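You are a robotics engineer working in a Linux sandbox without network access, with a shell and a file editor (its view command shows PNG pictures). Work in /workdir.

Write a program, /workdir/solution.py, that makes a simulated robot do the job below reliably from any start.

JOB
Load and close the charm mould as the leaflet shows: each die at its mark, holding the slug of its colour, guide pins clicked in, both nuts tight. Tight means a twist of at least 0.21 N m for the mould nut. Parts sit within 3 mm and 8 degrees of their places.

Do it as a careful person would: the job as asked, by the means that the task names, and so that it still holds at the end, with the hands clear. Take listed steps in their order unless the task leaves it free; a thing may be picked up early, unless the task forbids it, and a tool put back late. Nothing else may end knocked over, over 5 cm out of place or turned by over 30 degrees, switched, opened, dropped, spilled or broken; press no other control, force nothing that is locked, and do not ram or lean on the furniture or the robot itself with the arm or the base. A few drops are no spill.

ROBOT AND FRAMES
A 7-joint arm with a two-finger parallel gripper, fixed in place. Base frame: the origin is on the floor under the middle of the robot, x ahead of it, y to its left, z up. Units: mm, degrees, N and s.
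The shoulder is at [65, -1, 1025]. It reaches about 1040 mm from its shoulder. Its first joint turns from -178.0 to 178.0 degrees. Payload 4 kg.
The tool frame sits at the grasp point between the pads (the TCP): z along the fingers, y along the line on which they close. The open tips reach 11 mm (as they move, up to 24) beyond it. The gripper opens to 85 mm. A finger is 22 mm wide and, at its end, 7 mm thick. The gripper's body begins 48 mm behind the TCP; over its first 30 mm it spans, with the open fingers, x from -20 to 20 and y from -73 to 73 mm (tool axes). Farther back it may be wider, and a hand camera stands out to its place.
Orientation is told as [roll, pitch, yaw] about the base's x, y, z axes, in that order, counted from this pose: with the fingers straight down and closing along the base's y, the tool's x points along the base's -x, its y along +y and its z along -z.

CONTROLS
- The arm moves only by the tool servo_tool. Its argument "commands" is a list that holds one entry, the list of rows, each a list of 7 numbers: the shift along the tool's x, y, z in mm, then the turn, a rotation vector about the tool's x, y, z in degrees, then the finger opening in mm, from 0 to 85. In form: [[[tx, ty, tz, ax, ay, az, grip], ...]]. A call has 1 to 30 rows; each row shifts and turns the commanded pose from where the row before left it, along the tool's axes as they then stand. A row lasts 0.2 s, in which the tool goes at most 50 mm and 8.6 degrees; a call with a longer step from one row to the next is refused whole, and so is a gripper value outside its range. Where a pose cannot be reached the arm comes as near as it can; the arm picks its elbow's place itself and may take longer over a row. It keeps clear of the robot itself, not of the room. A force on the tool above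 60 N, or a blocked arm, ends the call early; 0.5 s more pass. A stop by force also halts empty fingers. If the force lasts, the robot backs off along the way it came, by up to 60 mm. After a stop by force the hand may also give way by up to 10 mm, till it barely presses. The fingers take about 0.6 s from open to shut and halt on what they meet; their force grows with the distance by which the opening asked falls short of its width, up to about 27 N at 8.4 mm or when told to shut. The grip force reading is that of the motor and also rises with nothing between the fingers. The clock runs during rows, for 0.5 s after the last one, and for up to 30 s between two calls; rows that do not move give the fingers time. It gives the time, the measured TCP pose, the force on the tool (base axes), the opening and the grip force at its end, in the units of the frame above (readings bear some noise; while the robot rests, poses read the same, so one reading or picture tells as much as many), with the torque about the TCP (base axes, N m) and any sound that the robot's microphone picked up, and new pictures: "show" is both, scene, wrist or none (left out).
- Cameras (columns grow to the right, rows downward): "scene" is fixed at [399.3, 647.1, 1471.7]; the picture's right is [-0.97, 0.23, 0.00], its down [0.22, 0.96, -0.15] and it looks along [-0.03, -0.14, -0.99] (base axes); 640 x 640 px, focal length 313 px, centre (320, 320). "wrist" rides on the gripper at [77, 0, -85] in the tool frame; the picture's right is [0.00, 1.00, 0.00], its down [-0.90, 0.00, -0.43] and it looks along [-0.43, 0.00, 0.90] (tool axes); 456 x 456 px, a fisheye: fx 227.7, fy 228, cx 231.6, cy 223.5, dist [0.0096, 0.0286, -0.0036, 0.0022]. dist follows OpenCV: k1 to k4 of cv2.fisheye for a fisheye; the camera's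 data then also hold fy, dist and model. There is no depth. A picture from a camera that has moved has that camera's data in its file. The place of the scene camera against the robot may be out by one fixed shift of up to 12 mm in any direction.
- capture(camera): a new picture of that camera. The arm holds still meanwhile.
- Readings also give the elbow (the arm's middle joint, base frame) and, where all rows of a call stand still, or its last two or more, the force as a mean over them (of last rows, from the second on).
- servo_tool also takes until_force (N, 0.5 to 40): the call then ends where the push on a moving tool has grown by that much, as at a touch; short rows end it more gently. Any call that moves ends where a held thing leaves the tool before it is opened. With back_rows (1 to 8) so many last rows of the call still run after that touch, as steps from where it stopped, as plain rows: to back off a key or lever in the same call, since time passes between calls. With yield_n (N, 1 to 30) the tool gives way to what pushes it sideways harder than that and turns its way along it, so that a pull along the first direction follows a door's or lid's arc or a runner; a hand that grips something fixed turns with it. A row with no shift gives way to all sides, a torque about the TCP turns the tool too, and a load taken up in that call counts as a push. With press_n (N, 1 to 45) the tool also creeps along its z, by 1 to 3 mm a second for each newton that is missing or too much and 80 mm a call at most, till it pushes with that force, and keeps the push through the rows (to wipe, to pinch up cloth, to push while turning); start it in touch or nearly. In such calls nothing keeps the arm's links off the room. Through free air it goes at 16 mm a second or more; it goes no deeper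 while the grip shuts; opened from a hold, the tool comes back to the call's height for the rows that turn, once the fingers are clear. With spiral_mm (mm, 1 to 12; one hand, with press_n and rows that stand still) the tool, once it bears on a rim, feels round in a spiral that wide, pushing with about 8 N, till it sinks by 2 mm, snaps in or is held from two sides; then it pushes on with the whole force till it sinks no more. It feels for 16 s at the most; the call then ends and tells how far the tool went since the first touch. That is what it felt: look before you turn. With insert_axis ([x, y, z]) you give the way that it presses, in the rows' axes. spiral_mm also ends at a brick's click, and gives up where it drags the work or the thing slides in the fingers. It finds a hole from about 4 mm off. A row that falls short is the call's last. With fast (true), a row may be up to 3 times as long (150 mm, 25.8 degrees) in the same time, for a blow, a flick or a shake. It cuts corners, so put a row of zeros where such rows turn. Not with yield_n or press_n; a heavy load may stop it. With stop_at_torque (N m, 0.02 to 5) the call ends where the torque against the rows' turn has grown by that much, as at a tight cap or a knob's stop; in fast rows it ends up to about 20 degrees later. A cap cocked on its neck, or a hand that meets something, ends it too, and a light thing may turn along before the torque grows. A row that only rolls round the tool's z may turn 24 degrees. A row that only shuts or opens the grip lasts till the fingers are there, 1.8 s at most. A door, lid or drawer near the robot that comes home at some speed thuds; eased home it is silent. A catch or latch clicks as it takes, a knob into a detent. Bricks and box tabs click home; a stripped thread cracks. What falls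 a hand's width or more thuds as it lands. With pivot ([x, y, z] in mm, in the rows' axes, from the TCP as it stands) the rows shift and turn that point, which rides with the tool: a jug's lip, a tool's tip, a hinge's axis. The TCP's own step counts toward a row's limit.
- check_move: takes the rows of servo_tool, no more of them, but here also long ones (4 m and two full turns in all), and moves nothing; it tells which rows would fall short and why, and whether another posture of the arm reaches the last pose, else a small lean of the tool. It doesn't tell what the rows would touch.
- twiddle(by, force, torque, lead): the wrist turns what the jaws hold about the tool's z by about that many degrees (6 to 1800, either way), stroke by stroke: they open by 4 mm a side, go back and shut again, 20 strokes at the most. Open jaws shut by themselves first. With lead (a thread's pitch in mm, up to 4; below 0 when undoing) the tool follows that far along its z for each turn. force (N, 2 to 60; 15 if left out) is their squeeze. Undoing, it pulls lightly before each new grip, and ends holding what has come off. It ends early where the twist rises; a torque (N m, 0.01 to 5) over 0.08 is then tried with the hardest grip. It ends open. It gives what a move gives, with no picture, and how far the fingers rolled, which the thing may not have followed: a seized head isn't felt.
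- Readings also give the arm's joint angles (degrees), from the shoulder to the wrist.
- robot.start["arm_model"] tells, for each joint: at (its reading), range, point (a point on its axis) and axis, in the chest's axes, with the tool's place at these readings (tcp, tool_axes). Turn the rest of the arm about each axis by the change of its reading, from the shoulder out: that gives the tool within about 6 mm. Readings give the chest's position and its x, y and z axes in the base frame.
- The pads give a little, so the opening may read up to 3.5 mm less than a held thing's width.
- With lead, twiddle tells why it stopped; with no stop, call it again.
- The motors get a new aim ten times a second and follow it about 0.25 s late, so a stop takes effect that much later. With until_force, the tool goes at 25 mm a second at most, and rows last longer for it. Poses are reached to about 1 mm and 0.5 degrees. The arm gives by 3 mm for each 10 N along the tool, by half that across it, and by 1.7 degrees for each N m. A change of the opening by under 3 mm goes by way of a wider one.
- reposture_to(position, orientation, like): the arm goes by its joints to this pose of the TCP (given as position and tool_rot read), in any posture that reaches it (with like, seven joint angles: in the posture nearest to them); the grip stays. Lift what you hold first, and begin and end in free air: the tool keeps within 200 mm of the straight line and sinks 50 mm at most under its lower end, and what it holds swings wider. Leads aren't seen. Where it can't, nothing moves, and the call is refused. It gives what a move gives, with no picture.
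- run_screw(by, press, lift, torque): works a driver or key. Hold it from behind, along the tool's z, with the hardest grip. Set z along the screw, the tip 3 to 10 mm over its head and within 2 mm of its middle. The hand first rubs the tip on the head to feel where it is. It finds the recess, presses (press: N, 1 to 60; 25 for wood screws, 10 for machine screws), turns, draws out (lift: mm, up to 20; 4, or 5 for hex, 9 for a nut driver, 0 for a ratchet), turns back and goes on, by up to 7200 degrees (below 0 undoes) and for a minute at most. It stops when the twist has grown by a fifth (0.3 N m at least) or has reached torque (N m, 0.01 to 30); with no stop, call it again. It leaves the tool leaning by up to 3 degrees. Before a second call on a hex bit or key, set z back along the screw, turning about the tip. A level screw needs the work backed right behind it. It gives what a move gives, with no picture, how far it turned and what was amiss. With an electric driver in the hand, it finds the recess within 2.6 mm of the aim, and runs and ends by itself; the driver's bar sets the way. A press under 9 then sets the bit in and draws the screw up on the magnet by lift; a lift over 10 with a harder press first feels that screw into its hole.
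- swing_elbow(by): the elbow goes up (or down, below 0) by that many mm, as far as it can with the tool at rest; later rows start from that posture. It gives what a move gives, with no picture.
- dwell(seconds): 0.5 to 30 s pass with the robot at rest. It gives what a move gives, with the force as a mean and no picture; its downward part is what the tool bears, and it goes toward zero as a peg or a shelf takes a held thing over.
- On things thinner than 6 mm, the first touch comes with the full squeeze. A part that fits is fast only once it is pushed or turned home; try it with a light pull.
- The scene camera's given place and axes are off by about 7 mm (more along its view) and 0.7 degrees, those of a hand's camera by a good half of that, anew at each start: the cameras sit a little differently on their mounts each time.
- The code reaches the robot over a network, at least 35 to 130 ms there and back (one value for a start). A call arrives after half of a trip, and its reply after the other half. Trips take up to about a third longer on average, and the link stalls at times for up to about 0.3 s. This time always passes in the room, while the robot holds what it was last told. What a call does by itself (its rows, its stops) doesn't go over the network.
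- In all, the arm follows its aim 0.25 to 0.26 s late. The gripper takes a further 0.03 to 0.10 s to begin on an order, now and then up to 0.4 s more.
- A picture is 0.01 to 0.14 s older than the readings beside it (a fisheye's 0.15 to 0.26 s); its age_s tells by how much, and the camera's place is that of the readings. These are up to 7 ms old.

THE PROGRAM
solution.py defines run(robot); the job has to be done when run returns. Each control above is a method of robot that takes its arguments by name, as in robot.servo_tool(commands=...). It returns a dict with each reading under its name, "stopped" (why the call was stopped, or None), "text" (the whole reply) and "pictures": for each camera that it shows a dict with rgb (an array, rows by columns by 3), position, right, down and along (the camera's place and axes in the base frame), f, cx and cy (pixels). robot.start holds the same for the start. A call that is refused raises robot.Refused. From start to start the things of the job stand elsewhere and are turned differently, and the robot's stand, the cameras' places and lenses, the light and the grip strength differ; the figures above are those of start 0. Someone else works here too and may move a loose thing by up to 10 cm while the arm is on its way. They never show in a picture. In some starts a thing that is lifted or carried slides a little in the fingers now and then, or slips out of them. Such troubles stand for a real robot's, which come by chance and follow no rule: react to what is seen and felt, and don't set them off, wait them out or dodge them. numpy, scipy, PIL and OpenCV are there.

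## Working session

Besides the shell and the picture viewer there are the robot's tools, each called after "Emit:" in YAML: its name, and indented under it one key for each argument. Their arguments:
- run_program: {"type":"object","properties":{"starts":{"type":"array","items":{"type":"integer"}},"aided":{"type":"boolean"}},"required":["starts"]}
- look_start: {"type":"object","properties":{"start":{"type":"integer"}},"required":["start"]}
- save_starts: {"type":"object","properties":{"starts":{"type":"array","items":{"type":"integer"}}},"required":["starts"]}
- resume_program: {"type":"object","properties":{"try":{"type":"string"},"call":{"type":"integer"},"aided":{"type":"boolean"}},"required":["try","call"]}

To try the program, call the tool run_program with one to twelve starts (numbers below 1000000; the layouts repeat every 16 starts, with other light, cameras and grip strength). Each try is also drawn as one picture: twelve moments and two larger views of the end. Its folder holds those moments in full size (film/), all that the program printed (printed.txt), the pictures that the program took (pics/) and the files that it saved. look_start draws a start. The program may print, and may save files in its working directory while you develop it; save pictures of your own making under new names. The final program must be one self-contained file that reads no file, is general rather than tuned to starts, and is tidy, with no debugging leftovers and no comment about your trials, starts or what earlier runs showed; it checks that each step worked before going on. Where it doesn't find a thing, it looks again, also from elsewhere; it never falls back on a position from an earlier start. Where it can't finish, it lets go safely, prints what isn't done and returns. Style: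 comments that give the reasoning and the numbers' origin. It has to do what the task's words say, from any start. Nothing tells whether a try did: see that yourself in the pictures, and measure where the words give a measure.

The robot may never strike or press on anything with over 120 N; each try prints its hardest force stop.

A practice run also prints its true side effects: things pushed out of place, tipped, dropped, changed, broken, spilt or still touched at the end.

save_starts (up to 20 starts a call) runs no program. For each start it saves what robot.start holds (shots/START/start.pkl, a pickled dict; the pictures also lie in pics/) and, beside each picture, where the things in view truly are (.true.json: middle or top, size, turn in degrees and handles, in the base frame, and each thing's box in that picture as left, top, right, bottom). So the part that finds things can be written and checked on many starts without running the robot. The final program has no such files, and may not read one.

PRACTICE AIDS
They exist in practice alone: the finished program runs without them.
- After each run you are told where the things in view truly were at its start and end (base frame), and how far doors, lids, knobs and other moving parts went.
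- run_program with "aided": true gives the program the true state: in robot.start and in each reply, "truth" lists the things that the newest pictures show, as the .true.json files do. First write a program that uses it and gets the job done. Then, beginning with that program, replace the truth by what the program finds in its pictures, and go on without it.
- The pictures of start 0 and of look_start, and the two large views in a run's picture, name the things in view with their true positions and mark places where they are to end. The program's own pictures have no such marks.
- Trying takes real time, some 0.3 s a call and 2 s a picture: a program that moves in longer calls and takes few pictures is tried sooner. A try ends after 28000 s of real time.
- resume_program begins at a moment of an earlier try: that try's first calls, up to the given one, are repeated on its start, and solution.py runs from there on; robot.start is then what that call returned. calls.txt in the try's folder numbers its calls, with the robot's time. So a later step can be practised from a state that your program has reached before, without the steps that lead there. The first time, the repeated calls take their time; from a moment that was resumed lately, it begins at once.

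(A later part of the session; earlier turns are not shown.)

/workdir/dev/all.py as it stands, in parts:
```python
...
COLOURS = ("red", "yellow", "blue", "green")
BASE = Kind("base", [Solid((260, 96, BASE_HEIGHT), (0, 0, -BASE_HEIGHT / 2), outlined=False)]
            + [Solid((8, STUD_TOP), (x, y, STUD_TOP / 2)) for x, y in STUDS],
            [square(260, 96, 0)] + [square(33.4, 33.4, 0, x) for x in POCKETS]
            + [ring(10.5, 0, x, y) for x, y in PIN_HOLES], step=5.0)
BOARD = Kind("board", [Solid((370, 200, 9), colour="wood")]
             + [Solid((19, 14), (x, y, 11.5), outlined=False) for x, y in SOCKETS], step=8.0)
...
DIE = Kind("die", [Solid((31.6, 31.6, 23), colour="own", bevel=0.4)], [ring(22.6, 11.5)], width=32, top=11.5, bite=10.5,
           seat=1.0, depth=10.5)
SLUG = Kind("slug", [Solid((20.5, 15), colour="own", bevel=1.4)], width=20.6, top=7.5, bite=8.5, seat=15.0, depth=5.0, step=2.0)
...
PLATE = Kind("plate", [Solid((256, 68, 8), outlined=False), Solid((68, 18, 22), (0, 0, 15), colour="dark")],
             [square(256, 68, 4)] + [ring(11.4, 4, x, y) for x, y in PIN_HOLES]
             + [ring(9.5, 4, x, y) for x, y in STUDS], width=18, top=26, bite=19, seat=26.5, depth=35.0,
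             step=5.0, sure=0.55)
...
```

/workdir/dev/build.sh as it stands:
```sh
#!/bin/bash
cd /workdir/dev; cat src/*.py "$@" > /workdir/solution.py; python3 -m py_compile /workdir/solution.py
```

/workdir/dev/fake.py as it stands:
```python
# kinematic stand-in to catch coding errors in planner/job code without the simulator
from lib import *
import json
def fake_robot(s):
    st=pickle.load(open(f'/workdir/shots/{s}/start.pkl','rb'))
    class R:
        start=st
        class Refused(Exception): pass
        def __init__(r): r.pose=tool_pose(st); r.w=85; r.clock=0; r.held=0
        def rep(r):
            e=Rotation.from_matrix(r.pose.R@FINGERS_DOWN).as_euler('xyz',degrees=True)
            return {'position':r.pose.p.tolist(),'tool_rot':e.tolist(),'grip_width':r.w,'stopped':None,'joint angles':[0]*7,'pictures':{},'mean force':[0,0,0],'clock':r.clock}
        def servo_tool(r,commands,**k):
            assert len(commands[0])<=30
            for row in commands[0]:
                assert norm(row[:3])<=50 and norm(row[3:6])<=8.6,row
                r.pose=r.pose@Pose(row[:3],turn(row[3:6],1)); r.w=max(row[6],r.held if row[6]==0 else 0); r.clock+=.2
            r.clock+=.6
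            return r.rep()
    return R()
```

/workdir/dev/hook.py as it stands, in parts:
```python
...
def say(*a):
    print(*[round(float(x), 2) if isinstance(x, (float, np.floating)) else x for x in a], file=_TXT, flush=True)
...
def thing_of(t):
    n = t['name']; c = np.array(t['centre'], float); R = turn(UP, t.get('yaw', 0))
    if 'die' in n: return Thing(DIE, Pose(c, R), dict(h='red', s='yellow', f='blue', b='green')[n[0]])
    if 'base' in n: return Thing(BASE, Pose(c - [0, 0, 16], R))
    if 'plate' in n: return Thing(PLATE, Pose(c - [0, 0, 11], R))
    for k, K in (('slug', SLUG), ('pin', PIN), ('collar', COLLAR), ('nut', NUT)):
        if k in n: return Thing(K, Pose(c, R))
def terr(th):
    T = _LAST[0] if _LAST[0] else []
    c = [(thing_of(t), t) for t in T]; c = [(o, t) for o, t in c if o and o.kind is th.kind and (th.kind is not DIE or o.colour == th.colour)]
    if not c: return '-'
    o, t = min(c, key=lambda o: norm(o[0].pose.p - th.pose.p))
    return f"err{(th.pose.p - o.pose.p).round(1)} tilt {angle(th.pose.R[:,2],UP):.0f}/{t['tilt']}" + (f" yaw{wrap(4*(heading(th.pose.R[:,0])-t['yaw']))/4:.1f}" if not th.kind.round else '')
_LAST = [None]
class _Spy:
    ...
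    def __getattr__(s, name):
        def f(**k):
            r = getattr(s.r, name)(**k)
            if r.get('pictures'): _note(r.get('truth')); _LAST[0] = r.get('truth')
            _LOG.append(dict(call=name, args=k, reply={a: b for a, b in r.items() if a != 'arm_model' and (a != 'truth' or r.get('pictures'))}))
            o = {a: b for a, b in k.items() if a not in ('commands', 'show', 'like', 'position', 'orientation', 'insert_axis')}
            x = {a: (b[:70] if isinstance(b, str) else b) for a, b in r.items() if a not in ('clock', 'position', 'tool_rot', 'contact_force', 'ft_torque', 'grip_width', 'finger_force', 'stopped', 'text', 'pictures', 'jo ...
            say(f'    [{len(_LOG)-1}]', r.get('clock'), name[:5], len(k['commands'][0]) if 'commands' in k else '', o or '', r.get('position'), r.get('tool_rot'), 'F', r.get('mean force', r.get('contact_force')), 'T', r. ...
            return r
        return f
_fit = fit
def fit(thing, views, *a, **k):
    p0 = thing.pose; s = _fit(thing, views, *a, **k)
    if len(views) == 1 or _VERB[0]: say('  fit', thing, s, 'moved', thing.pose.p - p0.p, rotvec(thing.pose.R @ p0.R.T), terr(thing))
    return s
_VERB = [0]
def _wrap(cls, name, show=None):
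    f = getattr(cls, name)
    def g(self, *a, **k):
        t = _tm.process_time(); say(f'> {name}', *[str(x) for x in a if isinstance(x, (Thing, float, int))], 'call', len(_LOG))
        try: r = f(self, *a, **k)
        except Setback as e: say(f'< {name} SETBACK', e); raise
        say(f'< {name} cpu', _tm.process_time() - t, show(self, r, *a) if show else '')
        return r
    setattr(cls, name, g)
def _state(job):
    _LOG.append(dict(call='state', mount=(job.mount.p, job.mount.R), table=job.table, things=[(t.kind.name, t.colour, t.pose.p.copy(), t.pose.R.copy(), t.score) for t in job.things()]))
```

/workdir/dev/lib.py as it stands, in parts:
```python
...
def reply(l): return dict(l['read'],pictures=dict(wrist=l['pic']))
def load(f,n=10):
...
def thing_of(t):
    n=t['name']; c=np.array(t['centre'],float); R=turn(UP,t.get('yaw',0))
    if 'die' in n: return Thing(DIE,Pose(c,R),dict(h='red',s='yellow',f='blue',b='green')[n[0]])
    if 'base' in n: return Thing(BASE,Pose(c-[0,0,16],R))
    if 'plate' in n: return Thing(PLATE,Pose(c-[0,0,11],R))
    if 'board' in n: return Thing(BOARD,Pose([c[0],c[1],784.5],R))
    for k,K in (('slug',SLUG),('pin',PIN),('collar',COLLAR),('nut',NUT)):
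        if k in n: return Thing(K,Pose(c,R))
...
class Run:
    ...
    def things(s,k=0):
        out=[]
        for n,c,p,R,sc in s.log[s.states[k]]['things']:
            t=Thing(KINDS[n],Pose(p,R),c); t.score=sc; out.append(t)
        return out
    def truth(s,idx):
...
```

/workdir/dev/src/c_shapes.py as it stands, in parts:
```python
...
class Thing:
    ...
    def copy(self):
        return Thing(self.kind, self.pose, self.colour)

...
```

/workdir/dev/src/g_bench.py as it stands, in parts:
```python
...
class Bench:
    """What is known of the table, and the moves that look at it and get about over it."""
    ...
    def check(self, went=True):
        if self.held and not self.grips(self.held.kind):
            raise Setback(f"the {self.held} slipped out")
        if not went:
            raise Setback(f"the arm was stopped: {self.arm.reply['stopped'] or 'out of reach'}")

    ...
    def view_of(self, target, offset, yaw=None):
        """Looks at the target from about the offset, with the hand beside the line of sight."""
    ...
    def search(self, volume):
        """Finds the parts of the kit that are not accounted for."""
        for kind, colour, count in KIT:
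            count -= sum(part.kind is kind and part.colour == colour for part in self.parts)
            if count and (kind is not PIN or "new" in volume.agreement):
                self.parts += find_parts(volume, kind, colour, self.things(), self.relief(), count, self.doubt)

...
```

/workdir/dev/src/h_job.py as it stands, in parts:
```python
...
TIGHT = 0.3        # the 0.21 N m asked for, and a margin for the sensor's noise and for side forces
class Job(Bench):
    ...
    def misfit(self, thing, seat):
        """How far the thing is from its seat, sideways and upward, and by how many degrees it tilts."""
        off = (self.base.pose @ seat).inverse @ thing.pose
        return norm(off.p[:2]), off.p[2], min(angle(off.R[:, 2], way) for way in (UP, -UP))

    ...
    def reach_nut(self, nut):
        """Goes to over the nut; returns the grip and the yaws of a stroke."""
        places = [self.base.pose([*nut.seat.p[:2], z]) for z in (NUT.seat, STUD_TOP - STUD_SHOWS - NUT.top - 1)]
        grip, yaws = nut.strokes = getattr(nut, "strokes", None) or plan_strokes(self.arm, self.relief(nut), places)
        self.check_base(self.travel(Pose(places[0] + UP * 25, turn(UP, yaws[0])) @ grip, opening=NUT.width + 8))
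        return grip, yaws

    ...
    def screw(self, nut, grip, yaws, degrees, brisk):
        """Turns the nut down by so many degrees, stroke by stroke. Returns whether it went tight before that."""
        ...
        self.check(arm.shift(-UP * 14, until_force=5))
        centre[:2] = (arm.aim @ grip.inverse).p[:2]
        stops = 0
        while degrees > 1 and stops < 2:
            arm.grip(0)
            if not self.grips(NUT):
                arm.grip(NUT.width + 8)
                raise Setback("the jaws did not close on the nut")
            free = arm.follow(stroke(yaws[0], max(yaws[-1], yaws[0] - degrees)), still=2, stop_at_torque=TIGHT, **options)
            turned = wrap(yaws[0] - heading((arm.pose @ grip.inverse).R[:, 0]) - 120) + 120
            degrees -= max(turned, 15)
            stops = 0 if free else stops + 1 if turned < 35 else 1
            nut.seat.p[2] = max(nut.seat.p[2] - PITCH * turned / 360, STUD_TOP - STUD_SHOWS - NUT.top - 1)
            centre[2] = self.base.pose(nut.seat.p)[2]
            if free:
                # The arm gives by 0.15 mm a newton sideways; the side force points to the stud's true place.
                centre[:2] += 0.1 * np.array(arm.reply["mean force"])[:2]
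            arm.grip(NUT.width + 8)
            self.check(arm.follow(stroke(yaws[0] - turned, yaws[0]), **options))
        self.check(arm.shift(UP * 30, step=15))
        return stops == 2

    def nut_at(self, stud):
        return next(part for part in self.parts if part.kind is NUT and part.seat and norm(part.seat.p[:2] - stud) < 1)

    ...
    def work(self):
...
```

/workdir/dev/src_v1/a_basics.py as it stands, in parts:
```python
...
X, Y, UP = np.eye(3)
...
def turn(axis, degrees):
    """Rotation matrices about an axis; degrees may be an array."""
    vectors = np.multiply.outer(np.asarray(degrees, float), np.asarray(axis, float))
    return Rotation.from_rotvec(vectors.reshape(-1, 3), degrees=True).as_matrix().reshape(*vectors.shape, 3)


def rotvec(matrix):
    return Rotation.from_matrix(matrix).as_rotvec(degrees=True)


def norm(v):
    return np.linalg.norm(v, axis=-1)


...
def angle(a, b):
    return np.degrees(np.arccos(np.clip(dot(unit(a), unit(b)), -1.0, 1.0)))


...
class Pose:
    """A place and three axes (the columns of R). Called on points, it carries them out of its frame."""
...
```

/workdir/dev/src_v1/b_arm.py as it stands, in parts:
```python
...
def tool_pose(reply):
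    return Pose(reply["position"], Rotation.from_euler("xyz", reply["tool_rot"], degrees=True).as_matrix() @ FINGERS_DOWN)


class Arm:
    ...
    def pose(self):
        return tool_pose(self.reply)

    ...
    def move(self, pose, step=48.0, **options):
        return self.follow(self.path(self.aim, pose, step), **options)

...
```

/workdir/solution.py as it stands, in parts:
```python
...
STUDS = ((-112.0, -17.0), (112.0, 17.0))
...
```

```bash
cd /workdir/dev; cat > ed.py <<'EOF'
def sub(f,a,b):
    s=open('/workdir/dev/src/'+f).read(); assert s.count(a)==1,(f,a,s.count(a)); open('/workdir/dev/src/'+f,'w').write(s.replace(a,b))
def between(f,a,b,new):
    s=open('/workdir/dev/src/'+f).read(); i=s.index(a); j=s.index(b,i) if b else len(s); open('/workdir/dev/src/'+f,'w').write(s[:i]+new+s[j:])
EOF
python - <<'EOF'
from ed import *
sub('h_job.py',"yaws[0] - degrees)), still=2, stop_at_torque=TIGHT, **options)\n","yaws[0] - degrees)), stop_at_torque=TIGHT, **options)\n            self.check(free or \"torque\" in str(arm.reply[\"stopped\"]))\n")
sub('h_job.py','arm.reply["mean force"]','arm.reply["contact_force"]')
import pickle
l=pickle.load(open('/workdir/runs/013_start56/log.pkl','rb'))
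print([ (i,x['reply']['stopped']) for i,x in enumerate(l) if x['call']!='state' and x['reply'].get('stopped')][-4:-2]); print(l[297]['reply']['text'][:900])
EOF
cat > hook1.py <<'EOF'
import json as _js
def _fmt(t): return f'{t} {t.score:.2f} {terr(t)}'
_survey = Bench.survey
def survey(self, aside):
    _survey(self, aside); _LAST[0] = list(_TRUTH); _JOB[0] = self
    say('mount', self.mount.p, rotvec(self.mount.R), 'table', self.table, 'marks', self.base.marks, 'leaflet', self.leaflet and (self.leaflet.pose.p, self.leaflet.score))
    for t in self.things(): say('  ', _fmt(t))
    _state(self)
    TT = [t for t in map(thing_of, _TRUTH) if t and t.kind is not BASE]
    bad = [t for t in self.parts if not any(o.kind is t.kind and norm(o.pose.p - t.pose.p) < 5 for o in TT)]
    if TT and bad or len(self.parts) != 15 or not self.leaflet: print('survey bad', list(map(str, bad)), len(self.parts), bool(self.leaflet))
Bench.survey = survey
_stock = Bench.take_stock
def take_stock(self, spot, more):
    say('> stock', spot, more, 'call', len(_LOG)); _state(self); t0 = _tm.process_time()
    _stock(self, spot, more); _state(self); say('< stock cpu', _tm.process_time() - t0, len(self.parts))
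    for t in self.things():
        if not t.seat: say('  ', _fmt(t))
Bench.take_stock = take_stock
_wrap(Job, 'fetch', lambda s, r, *a: f'lean {angle(s.arm.aim.R[:,2],-UP):.0f}')
_wrap(Job, 'lower', lambda s, r, *a: f'short {r:.1f}')
_wrap(Job, 'confirm', lambda s, r, t, seat, v: 'off %.1f %.1f %.1f' % s.misfit(t, seat))
_wrap(Job, 'push_home')
_wrap(Job, 'reach_nut', lambda s, r, *a: f'lean {angle(r[0].R[:,2],-UP):.0f} {np.ptp(r[1])}')
_wrap(Job, 'play', lambda s, r, *a: f'play {r:.2f}')
_wrap(Job, 'screw', lambda s, r, *a: f'tight {r}')
_wrap(Job, 'free_hand')
_grip = Job.check_grip
def check_grip(self, view):
    a = self.in_hand; _grip(self, view); d = a.inverse @ self.in_hand
    say('  grip', self.held, self.in_hand.p - a.p, rotvec(d.R), terr(self.held))
    if norm(d.p) > 2: print('slid', self.held, d.p.round(1), terr(self.held))
Job.check_grip = check_grip
_base = Job.check_base
def check_base(self, view):
    a = self.base.pose; _base(self, view); say('  base', self.base.score, self.base.pose.p - a.p, terr(self.base))
Job.check_base = check_base
def run(robot):
    try:
        job = Job(_Spy(robot)); job.work()
        if '_after' in globals(): _after(job)
        if robot.start.get('truth'):
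            job.view_of(job.base.pose.p, UP * 260); _state(job); B = [t for t in _LAST[0] if t['name'] == 'mould base'][0]; P = thing_of(B).pose.inverse
            say('END', ' '.join(f"{t['name'].split()[-1][:3]}{P(t['centre']).round(0).astype(int).tolist()}t{t['tilt']}" for t in _LAST[0] if 'yaw' in t and thing_of(t) and t is not B))
    except Exception: print(_tb.format_exc()[-700:])
    _pk.dump(_LOG, open('log.pkl', 'wb'))
EOF
python - <<'EOF'
s=open('hook.py').read()
i=s.index('_fit = fit'); j=s.index('def _wrap')
s=s[:i]+'''_fit = fit
def fit(thing, views, *a, **k):
    p0 = thing.pose; s = _fit(thing, views, *a, **k)
    if len(views) == 1 and k.get('tilt') == (0.1, 0.1, 4): say('  hover', thing, s, 'moved', thing.pose.p - p0.p, terr(thing))
    return s
_JOB = [None]; _TAMPER = [None]
'''+s[j:]
s=s.replace("r = getattr(s.r, name)(**k)","r = _TAMPER[0](s.r, name, k) if _TAMPER[0] else getattr(s.r, name)(**k)")
s=s.replace("c - [0, 0, 16]","c - [0, 0, 16.6]")
s=s.replace("t.pose.R.copy(), t.score) for t in job.things()]","t.pose.R.copy(), t.score, t.seat and (t.seat.p.copy(), t.seat.R)) for t in job.things()]")
open('hook.py','w').write(s)
s=open('lib.py').read().replace("for n,c,p,R,sc in s.log","for n,c,p,R,sc,*seat in s.log").replace("t.score=sc; out","t.score=sc; t.seat=Pose(*seat[0]) if seat and seat[0] else None; out").replace("c-[0,0,16]","c-[0,0,16.6]")
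open('lib.py','w').write(s)
EOF
cat > g5.py <<'EOF'
from fake import *
import lib
for s in map(int,sys.argv[1:]):
    r=fake_robot(s); j=Job(r)
    T=json.load(open(f'/workdir/shots/{s}/pics/000_scene.true.json'))['things']; TT=[t for t in map(thing_of,T) if t]
    j.base=[t for t in TT if t.kind is BASE][0]; j.parts=[t for t in TT if t.kind is not BASE]; j.table=780.; j.base.marks=COLOURS
    for t,c in zip([t for t in TT if t.kind is SLUG],COLOURS): t.colour=c
    pl=[t for t in TT if t.kind is PLATE][0]; R=turn(UP,-45); c=pl.pose.p-R@[-45,60,0]; c[2]=784.5; j.board=Thing(BOARD,Pose(c,R))
    lib.View=lambda reply,m:type('V',(),dict(tool=tool_pose(reply),camera=tool_pose(reply),project=lambda s,p:p[:,:2]))()
    def ff(t,*a,**k): t.score=1; return 1
    lib.fit=ff; out=[]
    f0=Job.fetch; 
    def fetch(t,seat):
        r.held=t.kind.width; t0=time.time(); o=f0(j,t,seat); out.append(f'{t.kind.name[:3]} l{angle(j.arm.aim.R[:,2],-UP):.0f} {time.time()-t0:.0f}s'); return o
    j.fetch=fetch
    def lower(goal): j.arm.move(goal); j.arm.heard='snap'; return 0
    j.lower=lower
    j.survey=lambda a:None; j.take_stock=lambda *a:None
    p0=j.play
    def play(n,g,y): z=n.seat.p[2]; p0(n,g,y); n.seat.p[2]=z; out.append(f'STROKE l{angle(g.R[:,2],-UP):.0f} {np.ptp(y)}'); return 0
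    j.play=play; s0=j.screw; j.screw=lambda *a,**k:s0(*a,**k) or True
    j.work(); print(s,round(r.clock),' | '.join(out))
EOF
cat > g8.py <<'EOF'
from lib import *
import resource
for name in sys.argv[1:]:
    r=Run(name); r.mount=r.m0; V=r.survey(); T=r.truth([i for i in r.pics if i<r.states[0]])
    class R: start=r.log[0]['reply']
    j=Job(R); t0=time.process_time(); j.overview=lambda a:V[:7]; j.close_views=lambda:V[7:]; j.survey(0)
    def err(th): return min([norm(o.pose.p-th.pose.p) for o in T if o.kind is th.kind and (th.kind is not DIE or o.colour==th.colour)],default=-1)
    print(name,f'{time.process_time()-t0:.0f}s {resource.getrusage(0).ru_maxrss>>10}MB table {j.table:.1f} lf {j.leaflet and round(j.leaflet.score,2)} n={len(j.parts)}',' '.join(f'{t.kind.name[:3]}{t.score*100:.0f}'+(f'/ERR{err(t):.0f}' if err(t)>2.5 else '')+(f'/t{angle(t.pose.R[:,2],UP):.0f}' if angle(t.pose.R[:,2],UP)>1 else '') for t in [j.base]+j.parts))
EOF
(python g5.py 0 2 5 2>&1 | tail -8) & python g8.py 013_start48 013_start50 013_start53 013_start54 013_start56 013_start62 2>&1 | tail -12; wait
```

```text
[(231, "stopped in row 4: the force on the tool changed by as much as was asked; the commanded pose now lies on the row's line, as far along as the tool got"), (296, 'stopped in row 17: the torque grew by the amount asked; the commanded pose is now the measured one')]
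clock: 659.7
position: [168.7, 425.7, 870.8]
tool_rot: [-0.2, -0.3, -129.6]
contact_force: [-0.1, -0.2, 0.3]
mean force: [0.31, 0.21, 0.15]
ft_torque: [-0.03, -0.04, 0.04]
grip_width: 26.1
finger_force: 37.6
joint angles: [66.6, 30.3, -12.6, 102.3, 8.1, 48.5, -32.4]
elbow: [149.8, 190.8, 1388.9]
joints allow a turn about the tool's z of: [210.0, -260.0]
chest position: [0.1, 0.1, 1024.7]
chest axes: [[1.0, 0.0, 0.0], [0.0, 1.0, 0.0], [0.0, 0.0, 1.0]]
    ~~~~~~~~~~^^^^^^^^^^^^^^^^^^^^^^^^^^^^^^^^^^^^^^^^^^^^^^^^^^^^^^^^^^^^^
  File "/workdir/dev/g5.py", line 21, in <lambda>
    j.play=play; s0=j.screw; j.screw=lambda *a,**k:s0(*a,**k) or True
                                                   ~~^^^^^^^^
  File "/workdir/dev/all.py", line 1382, in screw
    centre[:2] += 0.1 * np.array(arm.reply["contact_force"])[:2]
                                 ~~~~~~~~~^^^^^^^^^^^^^^^^^
KeyError: 'contact_force'
013_start48 41s 377MB table 779.0 lf 0.58 n=15 bas83 pin81 pin73 pla73 die76 die78 die87 die67 slu87 slu82 slu86 slu82 nut81 nut81 col93 col89
013_start50 28s 411MB table 780.3 lf 0.51 n=15 bas81 pin78 pin79 pla73 die82 die84 die85 die76 slu84 slu82 slu83 slu83 nut84 nut83 col92 col77
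013_start53 47s 413MB table 780.1 lf 0.62 n=15 bas82 pin82 pin70 pla73 die87 die80/t19 die87 die78 slu91 slu85 slu90 slu86 nut75 nut66 col95 col94
013_start54 41s 416MB table 780.2 lf 0.79 n=15 bas88 pin80 pin80 pla77 die88 die87 die90/t19 die89 slu88 slu87 slu85 slu82 nut90 nut85 col90 col86/t90
013_start56 42s 433MB table 779.6 lf 0.78 n=15 bas83 pin81 pin78/t1 pla76 die84 die85 die86/t23 die83 slu80 slu85 slu80 slu76 nut79 nut76/t25 col92 col86
013_start62 30s 433MB table 779.1 lf 0.73 n=15 bas82 pin73 pin71 pla76 die82 die78 die83 die72 slu78 slu76 slu78 slu70 nut86 nut80 col84 col82
```

```bash
cd /workdir/dev; sed -i "s/'mean force':\[0,0,0\]/'mean force':[0,0,0],'contact_force':[0,0,0]/" fake.py; python - <<'EOF'
import json
B={}
for s in range(16):
    T=json.load(open(f'/workdir/shots/{s}/pics/000_scene.true.json'))['things']; b=[t for t in T if t['name']=='mould base'][0]; B[s]=b['centre'][:2]
open('hook2.py','w').write('_BASES = '+repr(B)+'''
def _layout(robot):
    b = [t for t in robot.start['truth'] if t['name'] == 'mould base'][0]['centre'][:2]
    return min(_BASES, key=lambda k: norm(np.array(_BASES[k]) - b))
_COUNT = {}
def _tamper(r, name, k):
    job = _JOB[0]
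    if name == 'servo_tool' and job and job.held and k.get('show') == 'wrist' and len(k['commands'][0]) >= 7:
        n = job.held.kind.name; _COUNT[n] = _COUNT.get(n, 0) + 1
        f = FAULTS.get(_layout(r), {}).get((n, _COUNT[n]))
        if f is not None:
            rows = k['commands'][0]; m = max(int(f * (len(rows) - 2)), 1)
            r.servo_tool(commands=[rows[:m] + [[0] * 6 + [job.held.kind.width + 14]]], show='none')
            rep = dict(r.servo_tool(commands=[[[0] * 7]], show='none')); rep['stopped'] = 'dropped'; say('> INJECT', n, f); say('< INJECT')
            return rep
    return getattr(r, name)(**k)
_TAMPER[0] = _tamper
''')
print(B)
EOF
cat > hook3.py <<'EOF'
FAULTS = {5: {('pin', 1): 0.5, ('slug', 2): 0.9}, 14: {('pin', 2): 0.25, ('die', 2): 0.5}}
def _after(job):
    global TIGHT
    if _layout(job.arm.robot) not in (0, 8): return
    nut = job.nut_at(STUDS[1])
    g = job.reach_nut(nut)
    for TIGHT in (0.42, 0.6, 1.0):
        job.arm.heard = ''; print('limit', TIGHT, job.screw(nut, *g, 135, brisk=False), job.arm.heard)
EOF
python g5.py 0 2 6 2>&1 | tail -8; ./build.sh hook.py hook1.py hook2.py hook3.py; wc -l ../solution.py
```

```text
{0: [327.0, 625.0], 1: [285.0, 592.0], 2: [205.0, 693.0], 3: [246.0, 616.0], 4: [143.0, 578.0], 5: [127.0, 692.0], 6: [286.0, 619.0], 7: [224.0, 672.0], 8: [237.0, 516.0], 9: [284.0, 680.0], 10: [169.0, 569.0], 11: [162.0, 503.0], 12: [320.0, 569.0], 13: [268.0, 649.0], 14: [236.0, 504.0], 15: [243.0, 579.0]}
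2 784 die l22 0s | die l12 0s | die l0 0s | die l0 0s | slu l22 1s | slu l12 1s | slu l12 1s | slu l0 1s | pin l22 1s | pin l0 1s | pla l12 0s | col l22 2s | col l0 1s | nut l22 2s | nut l0 1s | STROKE l12 225.0 | STROKE l40 90.0
Setback: the pin is not to be seen.
Setback: the pin is not to be seen.
Setback: the pin is not to be seen.
Setback: the pin is not to be seen.
Setback: the pin is not to be seen.
Not done: a pin, a plate, a collar, a collar, a nut, a nut, running a nut down, running a nut down, tightening a nut, tightening a nut, tightening a nut.
6 154 die l0 0s | die l0 0s | die l0 0s | die l0 0s | slu l0 2s | slu l0 1s | slu l0 1s | slu l12 1s | pin l0 1s
1606 ../solution.py
```

Emit:
run_program:
  starts: [64,66,69,70,72,78]
  aided: true

```text
start 64: the program ran to its end; ended at 464 s after 149 calls; force stops 0; side effects: none; picture: runs/014_start64/film.png
truly, at the start (base frame, mm): mould base middle [327.0, 625.0, 822.0], turned -135.0 degrees; heart die middle [475.0, 318.0, 800.0], turned -45.0 degrees; plastic slug middle [457.0, 416.0, 796.0], turned -45.0 degrees; star die middle [286.0, 426.0, 791.0], turned 119.0 degrees; plastic slug middle [530.0, 342.0, 796.0], turned -45.0 degrees; flower die middle [463.0, 250.0, 791.0], turned -157.0 degrees; plastic slug middle [420.0, 453.0, 796.0], turned -45.0 degrees; butterfly die middle [430.0, 364.0, 800.0], turned -45.0 degrees; plastic slug middle [493.0, 379.0, 796.0], turned -45.0 degrees; pressure plate middle [555.0, 428.0, 814.0], turned -45.0 degrees; steel collar middle [431.0, 300.0, 785.0], turned 178.0 degrees; steel collar middle [527.0, 184.0, 785.0], turned 125.0 degrees; guide pin middle [696.0, 301.0, 817.0], turned -45.0 degrees; mould nut middle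 [567.0, 232.0, 794.0], turned -45.0 degrees; guide pin middle [658.0, 262.0, 817.0], turned -45.0 degrees; mould nut middle [614.0, 202.0, 794.0], turned -104.0 degrees
truly, at the end (base frame, mm): mould base middle [327.0, 625.0, 822.0], turned -135.0 degrees; heart die middle [377.0, 676.0, 809.0], turned -45.0 degrees; plastic slug middle [457.0, 416.0, 796.0], turned -45.0 degrees; star die middle [344.0, 642.0, 808.0], turned 134.0 degrees; plastic slug middle [530.0, 342.0, 796.0], turned -45.0 degrees; flower die middle [310.0, 607.0, 808.0], turned -135.0 degrees; plastic slug middle [420.0, 453.0, 796.0], turned -45.0 degrees; butterfly die middle [430.0, 364.0, 800.0], turned -45.0 degrees; plastic slug middle [493.0, 379.0, 796.0], turned -45.0 degrees; pressure plate middle [555.0, 428.0, 814.0], turned -45.0 degrees; steel collar middle [431.0, 300.0, 785.0], turned 178.0 degrees; steel collar middle [527.0, 184.0, 785.0], turned 125.0 degrees; guide pin middle [696.0, 301.0, 817.0], turned -45.0 degrees; mould nut middle [621.0, 252.0, 794.0], turned -40.0 degrees; guide pin middle [658.0, 262.0, 817.0], turned -45.0 degrees; mould nut middle [614.0, 202.0, 794.0], turned -104.0 degrees
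survey bad ['green die'] 15 True
Setback: there is no room to grip the green die.
Setback: the green die is not to be seen.
Setback: the green die is not to be seen.
Setback: there is no room to grip the green die.
Setback: there is no room to grip the green die.
Not done: the green die, the red slug, the yellow slug, the blue slug, the green slug, a pin, a pin, a plate, a collar, a collar, a nut, a nut, running a nut down, running a nut down, tightening a nut, tightening a nut, tightening a nut.
Traceback (most recent call last):
  File "solution.py", line 1576, in run
    if '_after' in globals(): _after(job)
                              ~~~~~~^^^^^
  File "solution.py", line 1603, in _after
    nut = job.nut_at(STUDS[1])
  File "solution.py", line 1389, in nut_at
    return next(part for part in self.parts if part.kind is NUT and part.seat and norm(part.seat.p[:2] - stud) < 1)
StopIteration

start 66: the program ran to its end; ended at 2235 s after 1041 calls; force stops 0; side effects: none; picture: runs/014_start66/film.png
truly, at the start (base frame, mm): mould base middle [205.0, 693.0, 822.0], turned -136.0 degrees; heart die middle [440.0, 354.0, 800.0], turned -45.0 degrees; plastic slug middle [415.0, 466.0, 796.0], turned 139.0 degrees; star die middle [337.0, 452.0, 800.0], turned -57.0 degrees; plastic slug middle [496.0, 366.0, 796.0], turned -94.0 degrees; flower die middle [455.0, 253.0, 791.0], turned 35.0 degrees; plastic slug middle [384.0, 488.0, 796.0], turned -45.0 degrees; butterfly die middle [382.0, 421.0, 800.0], turned 141.0 degrees; plastic slug middle [458.0, 415.0, 796.0], turned -45.0 degrees; pressure plate middle [520.0, 463.0, 814.0], turned -45.0 degrees; steel collar middle [359.0, 333.0, 785.0], turned -162.0 degrees; steel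 collar middle [523.0, 206.0, 785.0], turned -16.0 degrees; guide pin middle [661.0, 336.0, 817.0], turned -45.0 degrees; mould nut middle [522.0, 289.0, 794.0], turned 0.0 degrees; guide pin middle [622.0, 297.0, 817.0], turned -45.0 degrees; mould nut middle [597.0, 243.0, 794.0], turned 155.0 degrees
truly, at the end (base frame, mm): mould base middle [206.0, 690.0, 822.0], turned -139.0 degrees; pressure plate middle [206.0, 690.0, 845.0], turned -139.0 degrees; guide pin middle [300.0, 747.0, 824.0], turned -36.0 degrees; mould nut middle [279.0, 777.0, 855.0], turned 47.0 degrees; guide pin middle [111.0, 634.0, 824.0], turned -50.0 degrees; mould nut middle [133.0, 603.0, 852.0], turned 67.0 degrees; bottle top middle [285.0, 849.0, 791.0], turned -22.0 degrees; bottle top middle [258.0, 876.0, 791.0], turned -45.0 degrees; bottle top middle [310.0, 875.0, 791.0], turned 24.0 degrees; leaflet middle [-29.0, 888.0, 913.0], turned -41.0 degrees; steel cap dish middle [297.0, 888.0, 789.0], turned -45.0 degrees; bottle top middle [283.0, 902.0, 791.0], turned 1.0 degrees; bottle top middle [336.0, 900.0, 791.0], turned 70.0 degrees; bottle top middle [309.0, 927.0, 791.0], turned 47.0 degrees; rose charm middle [530.0, 694.0, 785.0], turned -45.0 degrees; flower charm middle [505.0, 816.0, 817.0], turned -47.0 degrees
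Setback: the arm was stopped: stopped in row 12: the held thing left the tool; the commanded pose is now the measured one.
Setback: the nut does not run down.
Setback: the nut does not run down.
Setback: the arm was stopped: stopped in row 12: the held thing left the tool; the commanded pose is now the measured one.
Setback: the arm was stopped: stopped in row 9: the held thing left the tool; the commanded pose is now the measured one.
Not done: running a nut down, tightening a nut, tightening a nut, tightening a nut.

start 69: the program ran to its end; ended at 1441 s after 665 calls; force stops 0; side effects: none; picture: runs/014_start69/film.png
truly, at the start (base frame, mm): mould base middle [127.0, 692.0, 822.0], turned -141.0 degrees; heart die middle [334.0, 389.0, 800.0], turned -45.0 degrees; plastic slug middle [315.0, 487.0, 796.0], turned -45.0 degrees; star die middle [205.0, 462.0, 797.0], turned 61.0 degrees; plastic slug middle [399.0, 386.0, 796.0], turned 138.0 degrees; flower die middle [379.0, 344.0, 800.0], turned -45.0 degrees; plastic slug middle [290.0, 526.0, 796.0], turned 146.0 degrees; butterfly die middle [267.0, 431.0, 800.0], turned 36.0 degrees; plastic slug middle [373.0, 448.0, 796.0], turned 96.0 degrees; pressure plate middle [413.0, 499.0, 814.0], turned -45.0 degrees; steel collar middle [283.0, 356.0, 785.0], turned 106.0 degrees; steel collar middle [325.0, 306.0, 785.0], turned 40.0 degrees; guide pin middle [555.0, 371.0, 817.0], turned -45.0 degrees; mould nut middle [426.0, 303.0, 794.0], turned -45.0 degrees; guide pin middle [516.0, 333.0, 817.0], turned -45.0 degrees; mould nut middle [467.0, 262.0, 794.0], turned -45.0 degrees
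truly, at the end (base frame, mm): mould base middle [128.0, 685.0, 822.0], turned -143.0 degrees; pressure plate middle [127.0, 685.0, 844.0], turned -144.0 degrees; guide pin middle [226.0, 733.0, 825.0], turned 20.0 degrees; mould nut middle [207.0, 765.0, 852.0], turned -15.0 degrees; guide pin middle [29.0, 637.0, 824.0], turned -33.0 degrees; mould nut middle [48.0, 604.0, 852.0], turned 13.0 degrees; bottle top middle [179.0, 885.0, 791.0], turned -22.0 degrees; rose charm middle [424.0, 729.0, 785.0], turned -45.0 degrees; bottle top middle [152.0, 912.0, 791.0], turned -45.0 degrees; bottle top middle [204.0, 910.0, 791.0], turned 24.0 degrees; heart charm middle [453.0, 680.0, 785.0], turned -45.0 degrees; steel cap dish middle [191.0, 924.0, 789.0], turned -45.0 degrees; mould parts board middle [403.0, 424.0, 791.0], turned -45.0 degrees; flower charm middle [399.0, 852.0, 817.0], turned -47.0 degrees; flower charm middle [414.0, 836.0, 816.0], turned -44.0 degrees; freeform charm middle [407.0, 841.0, 809.0], turned -45.0 degrees
Setback: the yellow slug slipped out.
Setback: the jaws did not close on the yellow slug.
Setback: the pin slipped out.
Setback: the nut slipped out.
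Setback: the jaws did not close on the nut.
Setback: the mould is not to be seen.

start 70: the program ran to its end; ended at 698 s after 291 calls; force stops 0; side effects: none; picture: runs/014_start70/film.png
truly, at the start (base frame, mm): mould base middle [286.0, 619.0, 822.0], turned 11.0 degrees; heart die middle [358.0, 280.0, 791.0], turned -26.0 degrees; plastic slug middle [386.0, 416.0, 796.0], turned -45.0 degrees; star die middle [314.0, 409.0, 800.0], turned -45.0 degrees; plastic slug middle [459.0, 342.0, 796.0], turned -45.0 degrees; flower die middle [421.0, 236.0, 796.0], turned -24.0 degrees; plastic slug middle [331.0, 454.0, 796.0], turned 47.0 degrees; butterfly die middle [305.0, 340.0, 791.0], turned 47.0 degrees; plastic slug middle [423.0, 379.0, 796.0], turned -45.0 degrees; pressure plate middle [484.0, 428.0, 814.0], turned -45.0 degrees; steel collar middle [575.0, 294.0, 794.0], turned 40.0 degrees; steel collar middle [634.0, 353.0, 789.0], turned 124.0 degrees; guide pin middle [626.0, 301.0, 817.0], turned -45.0 degrees; mould nut middle [496.0, 232.0, 794.0], turned -45.0 degrees; guide pin middle [587.0, 262.0, 817.0], turned -45.0 degrees; mould nut middle [484.0, 158.0, 785.0], turned -175.0 degrees
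truly, at the end (base frame, mm): mould base middle [285.0, 620.0, 822.0], turned 12.0 degrees; heart die middle [214.0, 605.0, 808.0], turned -78.0 degrees; star die middle [261.0, 616.0, 808.0], turned -78.0 degrees; flower die middle [309.0, 625.0, 808.0], turned 11.0 degrees; butterfly die middle [356.0, 635.0, 809.0], turned 12.0 degrees; pressure plate middle [286.0, 621.0, 844.0], turned 11.0 degrees; steel collar middle [179.0, 582.0, 842.0], turned 48.0 degrees; guide pin middle [395.0, 622.0, 825.0], turned -49.0 degrees; mould nut middle [496.0, 232.0, 794.0], turned -45.0 degrees; guide pin middle [176.0, 618.0, 824.0], turned -34.0 degrees; mould nut middle [484.0, 158.0, 785.0], turned -175.0 degrees; bottle top middle [249.0, 814.0, 791.0], turned -22.0 degrees; bottle top middle [222.0, 841.0, 791.0], turned -45.0 degrees; bottle top middle [275.0, 839.0, 791.0], turned 24.0 degrees; steel cap dish middle [261.0, 853.0, 789.0], turned -45.0 degrees; bottle top middle [248.0, 866.0, 791.0], turned 1.0 degrees
Setback: there is no room to grip the collar.
Setback: there is no room to grip the collar.
Setback: there is no room to grip the collar.
Setback: there is no room to grip the collar.
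Setback: there is no room to grip the collar.
Not done: a collar, a nut, a nut, running a nut down, running a nut down, tightening a nut, tightening a nut, tightening a nut.

start 72: the program ran to its end; ended at 1014 s after 480 calls; force stops 0; side effects: none; picture: runs/014_start72/film.png
truly, at the start (base frame, mm): mould base middle [236.0, 516.0, 822.0], turned 44.0 degrees; heart die middle [447.0, 190.0, 800.0], turned 144.0 degrees; plastic slug middle [410.0, 318.0, 796.0], turned 116.0 degrees; star die middle [368.0, 299.0, 800.0], turned 33.0 degrees; plastic slug middle [492.0, 226.0, 796.0], turned 101.0 degrees; flower die middle [467.0, 127.0, 797.0], turned 68.0 degrees; plastic slug middle [385.0, 347.0, 796.0], turned -45.0 degrees; butterfly die middle [380.0, 182.0, 791.0], turned -46.0 degrees; plastic slug middle [458.0, 273.0, 796.0], turned -45.0 degrees; pressure plate middle [520.0, 322.0, 814.0], turned -45.0 degrees; steel collar middle [283.0, 308.0, 785.0], turned -103.0 degrees; steel collar middle [499.0, 94.0, 785.0], turned 126.0 degrees; guide pin middle [661.0, 195.0, 817.0], turned -45.0 degrees; mould nut middle [532.0, 126.0, 794.0], turned -45.0 degrees; guide pin middle [622.0, 156.0, 817.0], turned -45.0 degrees; mould nut middle [542.0, 60.0, 791.0], turned -24.0 degrees
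truly, at the end (base frame, mm): mould base middle [236.0, 507.0, 822.0], turned 42.0 degrees; pressure plate middle [236.0, 507.0, 844.0], turned 42.0 degrees; guide pin middle [330.0, 564.0, 824.0], turned -47.0 degrees; mould nut middle [164.0, 420.0, 852.0], turned -107.0 degrees; guide pin middle [142.0, 450.0, 824.0], turned -48.0 degrees; mould nut middle [308.0, 595.0, 852.0], turned -100.0 degrees; bottle top middle [285.0, 708.0, 791.0], turned -22.0 degrees; bottle top middle [310.0, 733.0, 791.0], turned 24.0 degrees; rose charm middle [530.0, 552.0, 785.0], turned -45.0 degrees; flower charm middle [505.0, 675.0, 817.0], turned -47.0 degrees; bottle top middle [258.0, 735.0, 791.0], turned -45.0 degrees; flower charm middle [520.0, 660.0, 816.0], turned -44.0 degrees; freeform charm middle [513.0, 665.0, 809.0], turned -45.0 degrees; flower charm middle [496.0, 695.0, 816.0], turned -59.0 degrees; steel cap dish middle [297.0, 747.0, 789.0], turned -45.0 degrees; freeform charm middle [503.0, 687.0, 809.0], turned -45.0 degrees
survey bad [] 14 True
Setback: the plate slipped out.
limit 0.42 True 
limit 0.6 True 
limit 1.0 False

start 78: the program ran to its end; ended at 903 s after 344 calls; force stops 0; side effects: none; picture: runs/014_start78/film.png
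truly, at the start (base frame, mm): mould base middle [236.0, 504.0, 822.0], turned -100.0 degrees; heart die middle [454.0, 233.0, 800.0], turned -120.0 degrees; plastic slug middle [398.0, 348.0, 796.0], turned -44.0 degrees; star die middle [315.0, 360.0, 800.0], turned 121.0 degrees; plastic slug middle [473.0, 276.0, 796.0], turned -44.0 degrees; flower die middle [412.0, 176.0, 791.0], turned -134.0 degrees; plastic slug middle [361.0, 384.0, 796.0], turned -44.0 degrees; butterfly die middle [356.0, 219.0, 791.0], turned 159.0 degrees; plastic slug middle [436.0, 312.0, 796.0], turned -44.0 degrees; pressure plate middle [496.0, 362.0, 814.0], turned -44.0 degrees; steel collar middle [545.0, 206.0, 794.0], turned 100.0 degrees; steel collar middle [585.0, 153.0, 794.0], turned -119.0 degrees; guide pin middle [640.0, 237.0, 817.0], turned -44.0 degrees; mould nut middle [512.0, 166.0, 794.0], turned -44.0 degrees; guide pin middle [602.0, 198.0, 817.0], turned -44.0 degrees; mould nut middle [470.0, 112.0, 785.0], turned 124.0 degrees
truly, at the end (base frame, mm): mould base middle [236.0, 504.0, 822.0], turned -100.0 degrees; heart die middle [248.0, 575.0, 807.0], turned -100.0 degrees; plastic slug middle [248.0, 574.0, 821.0], turned -46.0 degrees; star die middle [240.0, 528.0, 807.0], turned 170.0 degrees; plastic slug middle [241.0, 528.0, 821.0], turned -39.0 degrees; flower die middle [232.0, 480.0, 807.0], turned -10.0 degrees; plastic slug middle [232.0, 479.0, 821.0], turned -43.0 degrees; butterfly die middle [224.0, 434.0, 807.0], turned 170.0 degrees; plastic slug middle [224.0, 433.0, 821.0], turned -39.0 degrees; pressure plate middle [496.0, 362.0, 814.0], turned -44.0 degrees; steel collar middle [545.0, 206.0, 794.0], turned 100.0 degrees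; steel collar middle [585.0, 153.0, 794.0], turned -119.0 degrees; guide pin middle [274.0, 608.0, 824.0], turned -52.0 degrees; mould nut middle [512.0, 166.0, 794.0], turned -44.0 degrees; guide pin middle [481.0, 262.0, 794.0], turned 57.0 degrees; mould nut middle [470.0, 112.0, 785.0], turned 124.0 degrees
Setback: the yellow die slipped out.
Setback: the yellow die slipped out.
Setback: the blue die slipped out.
Setback: the pin slipped out.
Setback: the pin is not where it was.
Setback: there is no room to grip the pin.
Setback: the pin is not where it was.
Setback: there is no room to grip the pin.
Not done: a pin, a plate, a collar, a collar, a nut, a nut, running a nut down, running a nut down, tightening a nut, tightening a nut, tightening a nut.
```

```bash
cd /workdir/dev; cat > dg.py <<'EOF'
import sys,re,glob
f=glob.glob(f'/workdir/runs/{sys.argv[1]}*/dbg.txt')[0]; L=open(f).read().split('\n')
def sh(l):
    l=re.sub(r"'stopped in row (\d+)': .(the force on the tool changed|it sank|the torque against|[^,}]{0,40})[^}]*",lambda m:f'STOP{m[1]} {m[2][:22] if "force on" not in m[2] else "f"}',l)
    l=l.replace("'the tool went since the first touch'",'went').replace("'","").replace('servo','').replace(', ',',').replace('until_force: ','uf').replace('stop_at_torque: ','sat')
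    if 'T' not in sys.argv: l=re.sub(r' T \[[^]]*\]','',l)
    return re.sub(r' j3 \S+','',re.sub(r' +',' ',l))
if len(sys.argv)==2:
    o=''
    for l in L:
        if l[:1] in '<>' and l:
            l=re.sub(r'cpu \S+','',l)
            if l[0]=='>': o+=('\n' if re.search('fetch|stock|reach_nut|INJ',l) else '')+(' '+l[2:].replace('call ','@') if re.search('fetch|stock|reach_nut|INJ|push',l) else '')
            else: o+=' '+' '.join(l.split()[2:])
        elif l.startswith('END'): o+='\n'+l
    print(re.sub(r' +',' ',o))
else:
    on=False
    for l in L:
        m=re.match(r'\s+\[(\d+)\]',l)
        if m: on=int(sys.argv[2])<=int(m[1])<=int(sys.argv[3])
        if on and not l.startswith('> '): print(sh(l))
EOF
python dg.py 014_start72; python dg.py 014_start66 | tail -14
```

```text
 fetch red die @21 lean 0 short 0.3 off 0.2 0.7 0.8
 fetch yellow die @34 lean 0 short 0.4 off 0.8 1.2 1.2
 fetch blue die @50 lean 24 short 1.4 off 0.7 0.4 1.0
 fetch green die @66 lean 0 short 0.7 off 0.1 1.0 1.0
 fetch red slug @79 lean 0 short 0.3 off 1.1 1.8 0.2
 fetch yellow slug @92 lean 0 short 0.5 off 0.8 -0.2 0.2
 fetch blue slug @105 lean 0 short 0.5 off 1.3 2.0 0.2
 fetch green slug @119 lean 0 short 0.3 off 1.1 2.8 0.3
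 fetch pin @133 lean 1 short 5.2 off 0.5 -0.8 0.7
 fetch pin @148 lean 1 short 5.3 off 0.5 -1.2 0.9
 fetch plate @164 lean 0 
 stock [388.97 396.69 790.38] 0 @172 15
 fetch plate @187 lean 0 short -0.0 off 0.7 -0.5 0.3
 fetch collar @200 lean 0 short 0.0 off 0.1 1.5 0.1
 fetch collar @213 lean 12 short 0.3 off 0.7 1.1 0.2
 fetch nut @227 lean 0 short 0.2 off 0.6 0.8 0.6
 fetch nut @239 lean 15 short -0.0 off 0.3 1.2 0.2
 reach_nut nut @254 lean 12 225.0 tight False play 0.72 tight False play 0.52
 reach_nut nut @323 lean 12 225.0 tight False play 1.42 tight False play 0.52
 reach_nut nut @399 lean 12 225.0 tight True
 reach_nut nut @414 lean 12 225.0 tight True
 reach_nut nut @428 lean 12 225.0 tight True 
 reach_nut nut @443 lean 12 225.0 tight True tight True tight False
END die[-72, 0, 2]t0 slu[-71, -2, 16]t0 die[-23, 1, 2]t0 slu[-23, 1, 16]t0 die[24, 0, 2]t0 slu[25, -1, 16]t0 die[72, 0, 2]t0 slu[73, 0, 16]t0 pla[0, 0, 39]t0 col[-112, -16, 37]t0 col[112, 17, 36]t0 pin[108, -21, 19]t0 nut[-112, -16, 47]t0 pin[-108, 21, 19]t0 nut[112, 17, 47]t0
 fetch collar @199 lean 12 short -0.5 off 0.3 1.2 0.3
 fetch nut @215 lean 22 short -0.0 off 1.3 -0.5 0.2
 fetch nut @229 lean 0 short -0.7 off 0.4 -0.0 0.2
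 reach_nut nut @242 lean 12 225.0 tight False play 3.32 tight False play 1.12 tight False play -0.58
 reach_nut nut @346 lean 40 89.99999999999999 tight True play 5.68 SETBACK the arm was stopped: stopped in row 12: the held thing left the tool; the commanded pose is now the measured one 
 stock [285.98 793.32 789.67] 0 @427 15
 reach_nut nut @444 lean 40 89.99999999999999 tight False play 3.78 tight False play 3.88 tight False play 3.78 
 stock [267.13 789.46 789.67] 1 @663 15
 reach_nut nut @692 lean 40 89.99999999999999 tight False play 3.38 tight False play 3.48 tight False play 3.48 
 stock [269.91 787.8 789.67] 2 @869 15
 reach_nut nut @899 lean 40 89.99999999999999 tight False play 3.48 SETBACK the arm was stopped: stopped in row 12: the held thing left the tool; the commanded pose is now the measured one 
 stock [287.82 788.73 789.67] 3 @966 15
 reach_nut nut @995 lean 40 89.99999999999999 tight False play 3.38 SETBACK the arm was stopped: stopped in row 9: the held thing left the tool; the commanded pose is now the measured one 
END die[-71, -1, 2]t0 slu[-71, -1, 16]t0 die[-23, -1, 2]t0 slu[-23, 0, 16]t0 die[23, 0, 2]t0 slu[23, -1, 16]t0 die[72, 0, 2]t0 slu[71, -1, 16]t0 pla[0, 0, 40]t1 col[-112, -18, 40]t1 col[112, 18, 36]t1 pin[-108, 19, 19]t0 nut[-112, -18, 50]t0 pin[108, -20, 19]t0 nut[112, 18, 47]t1
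```

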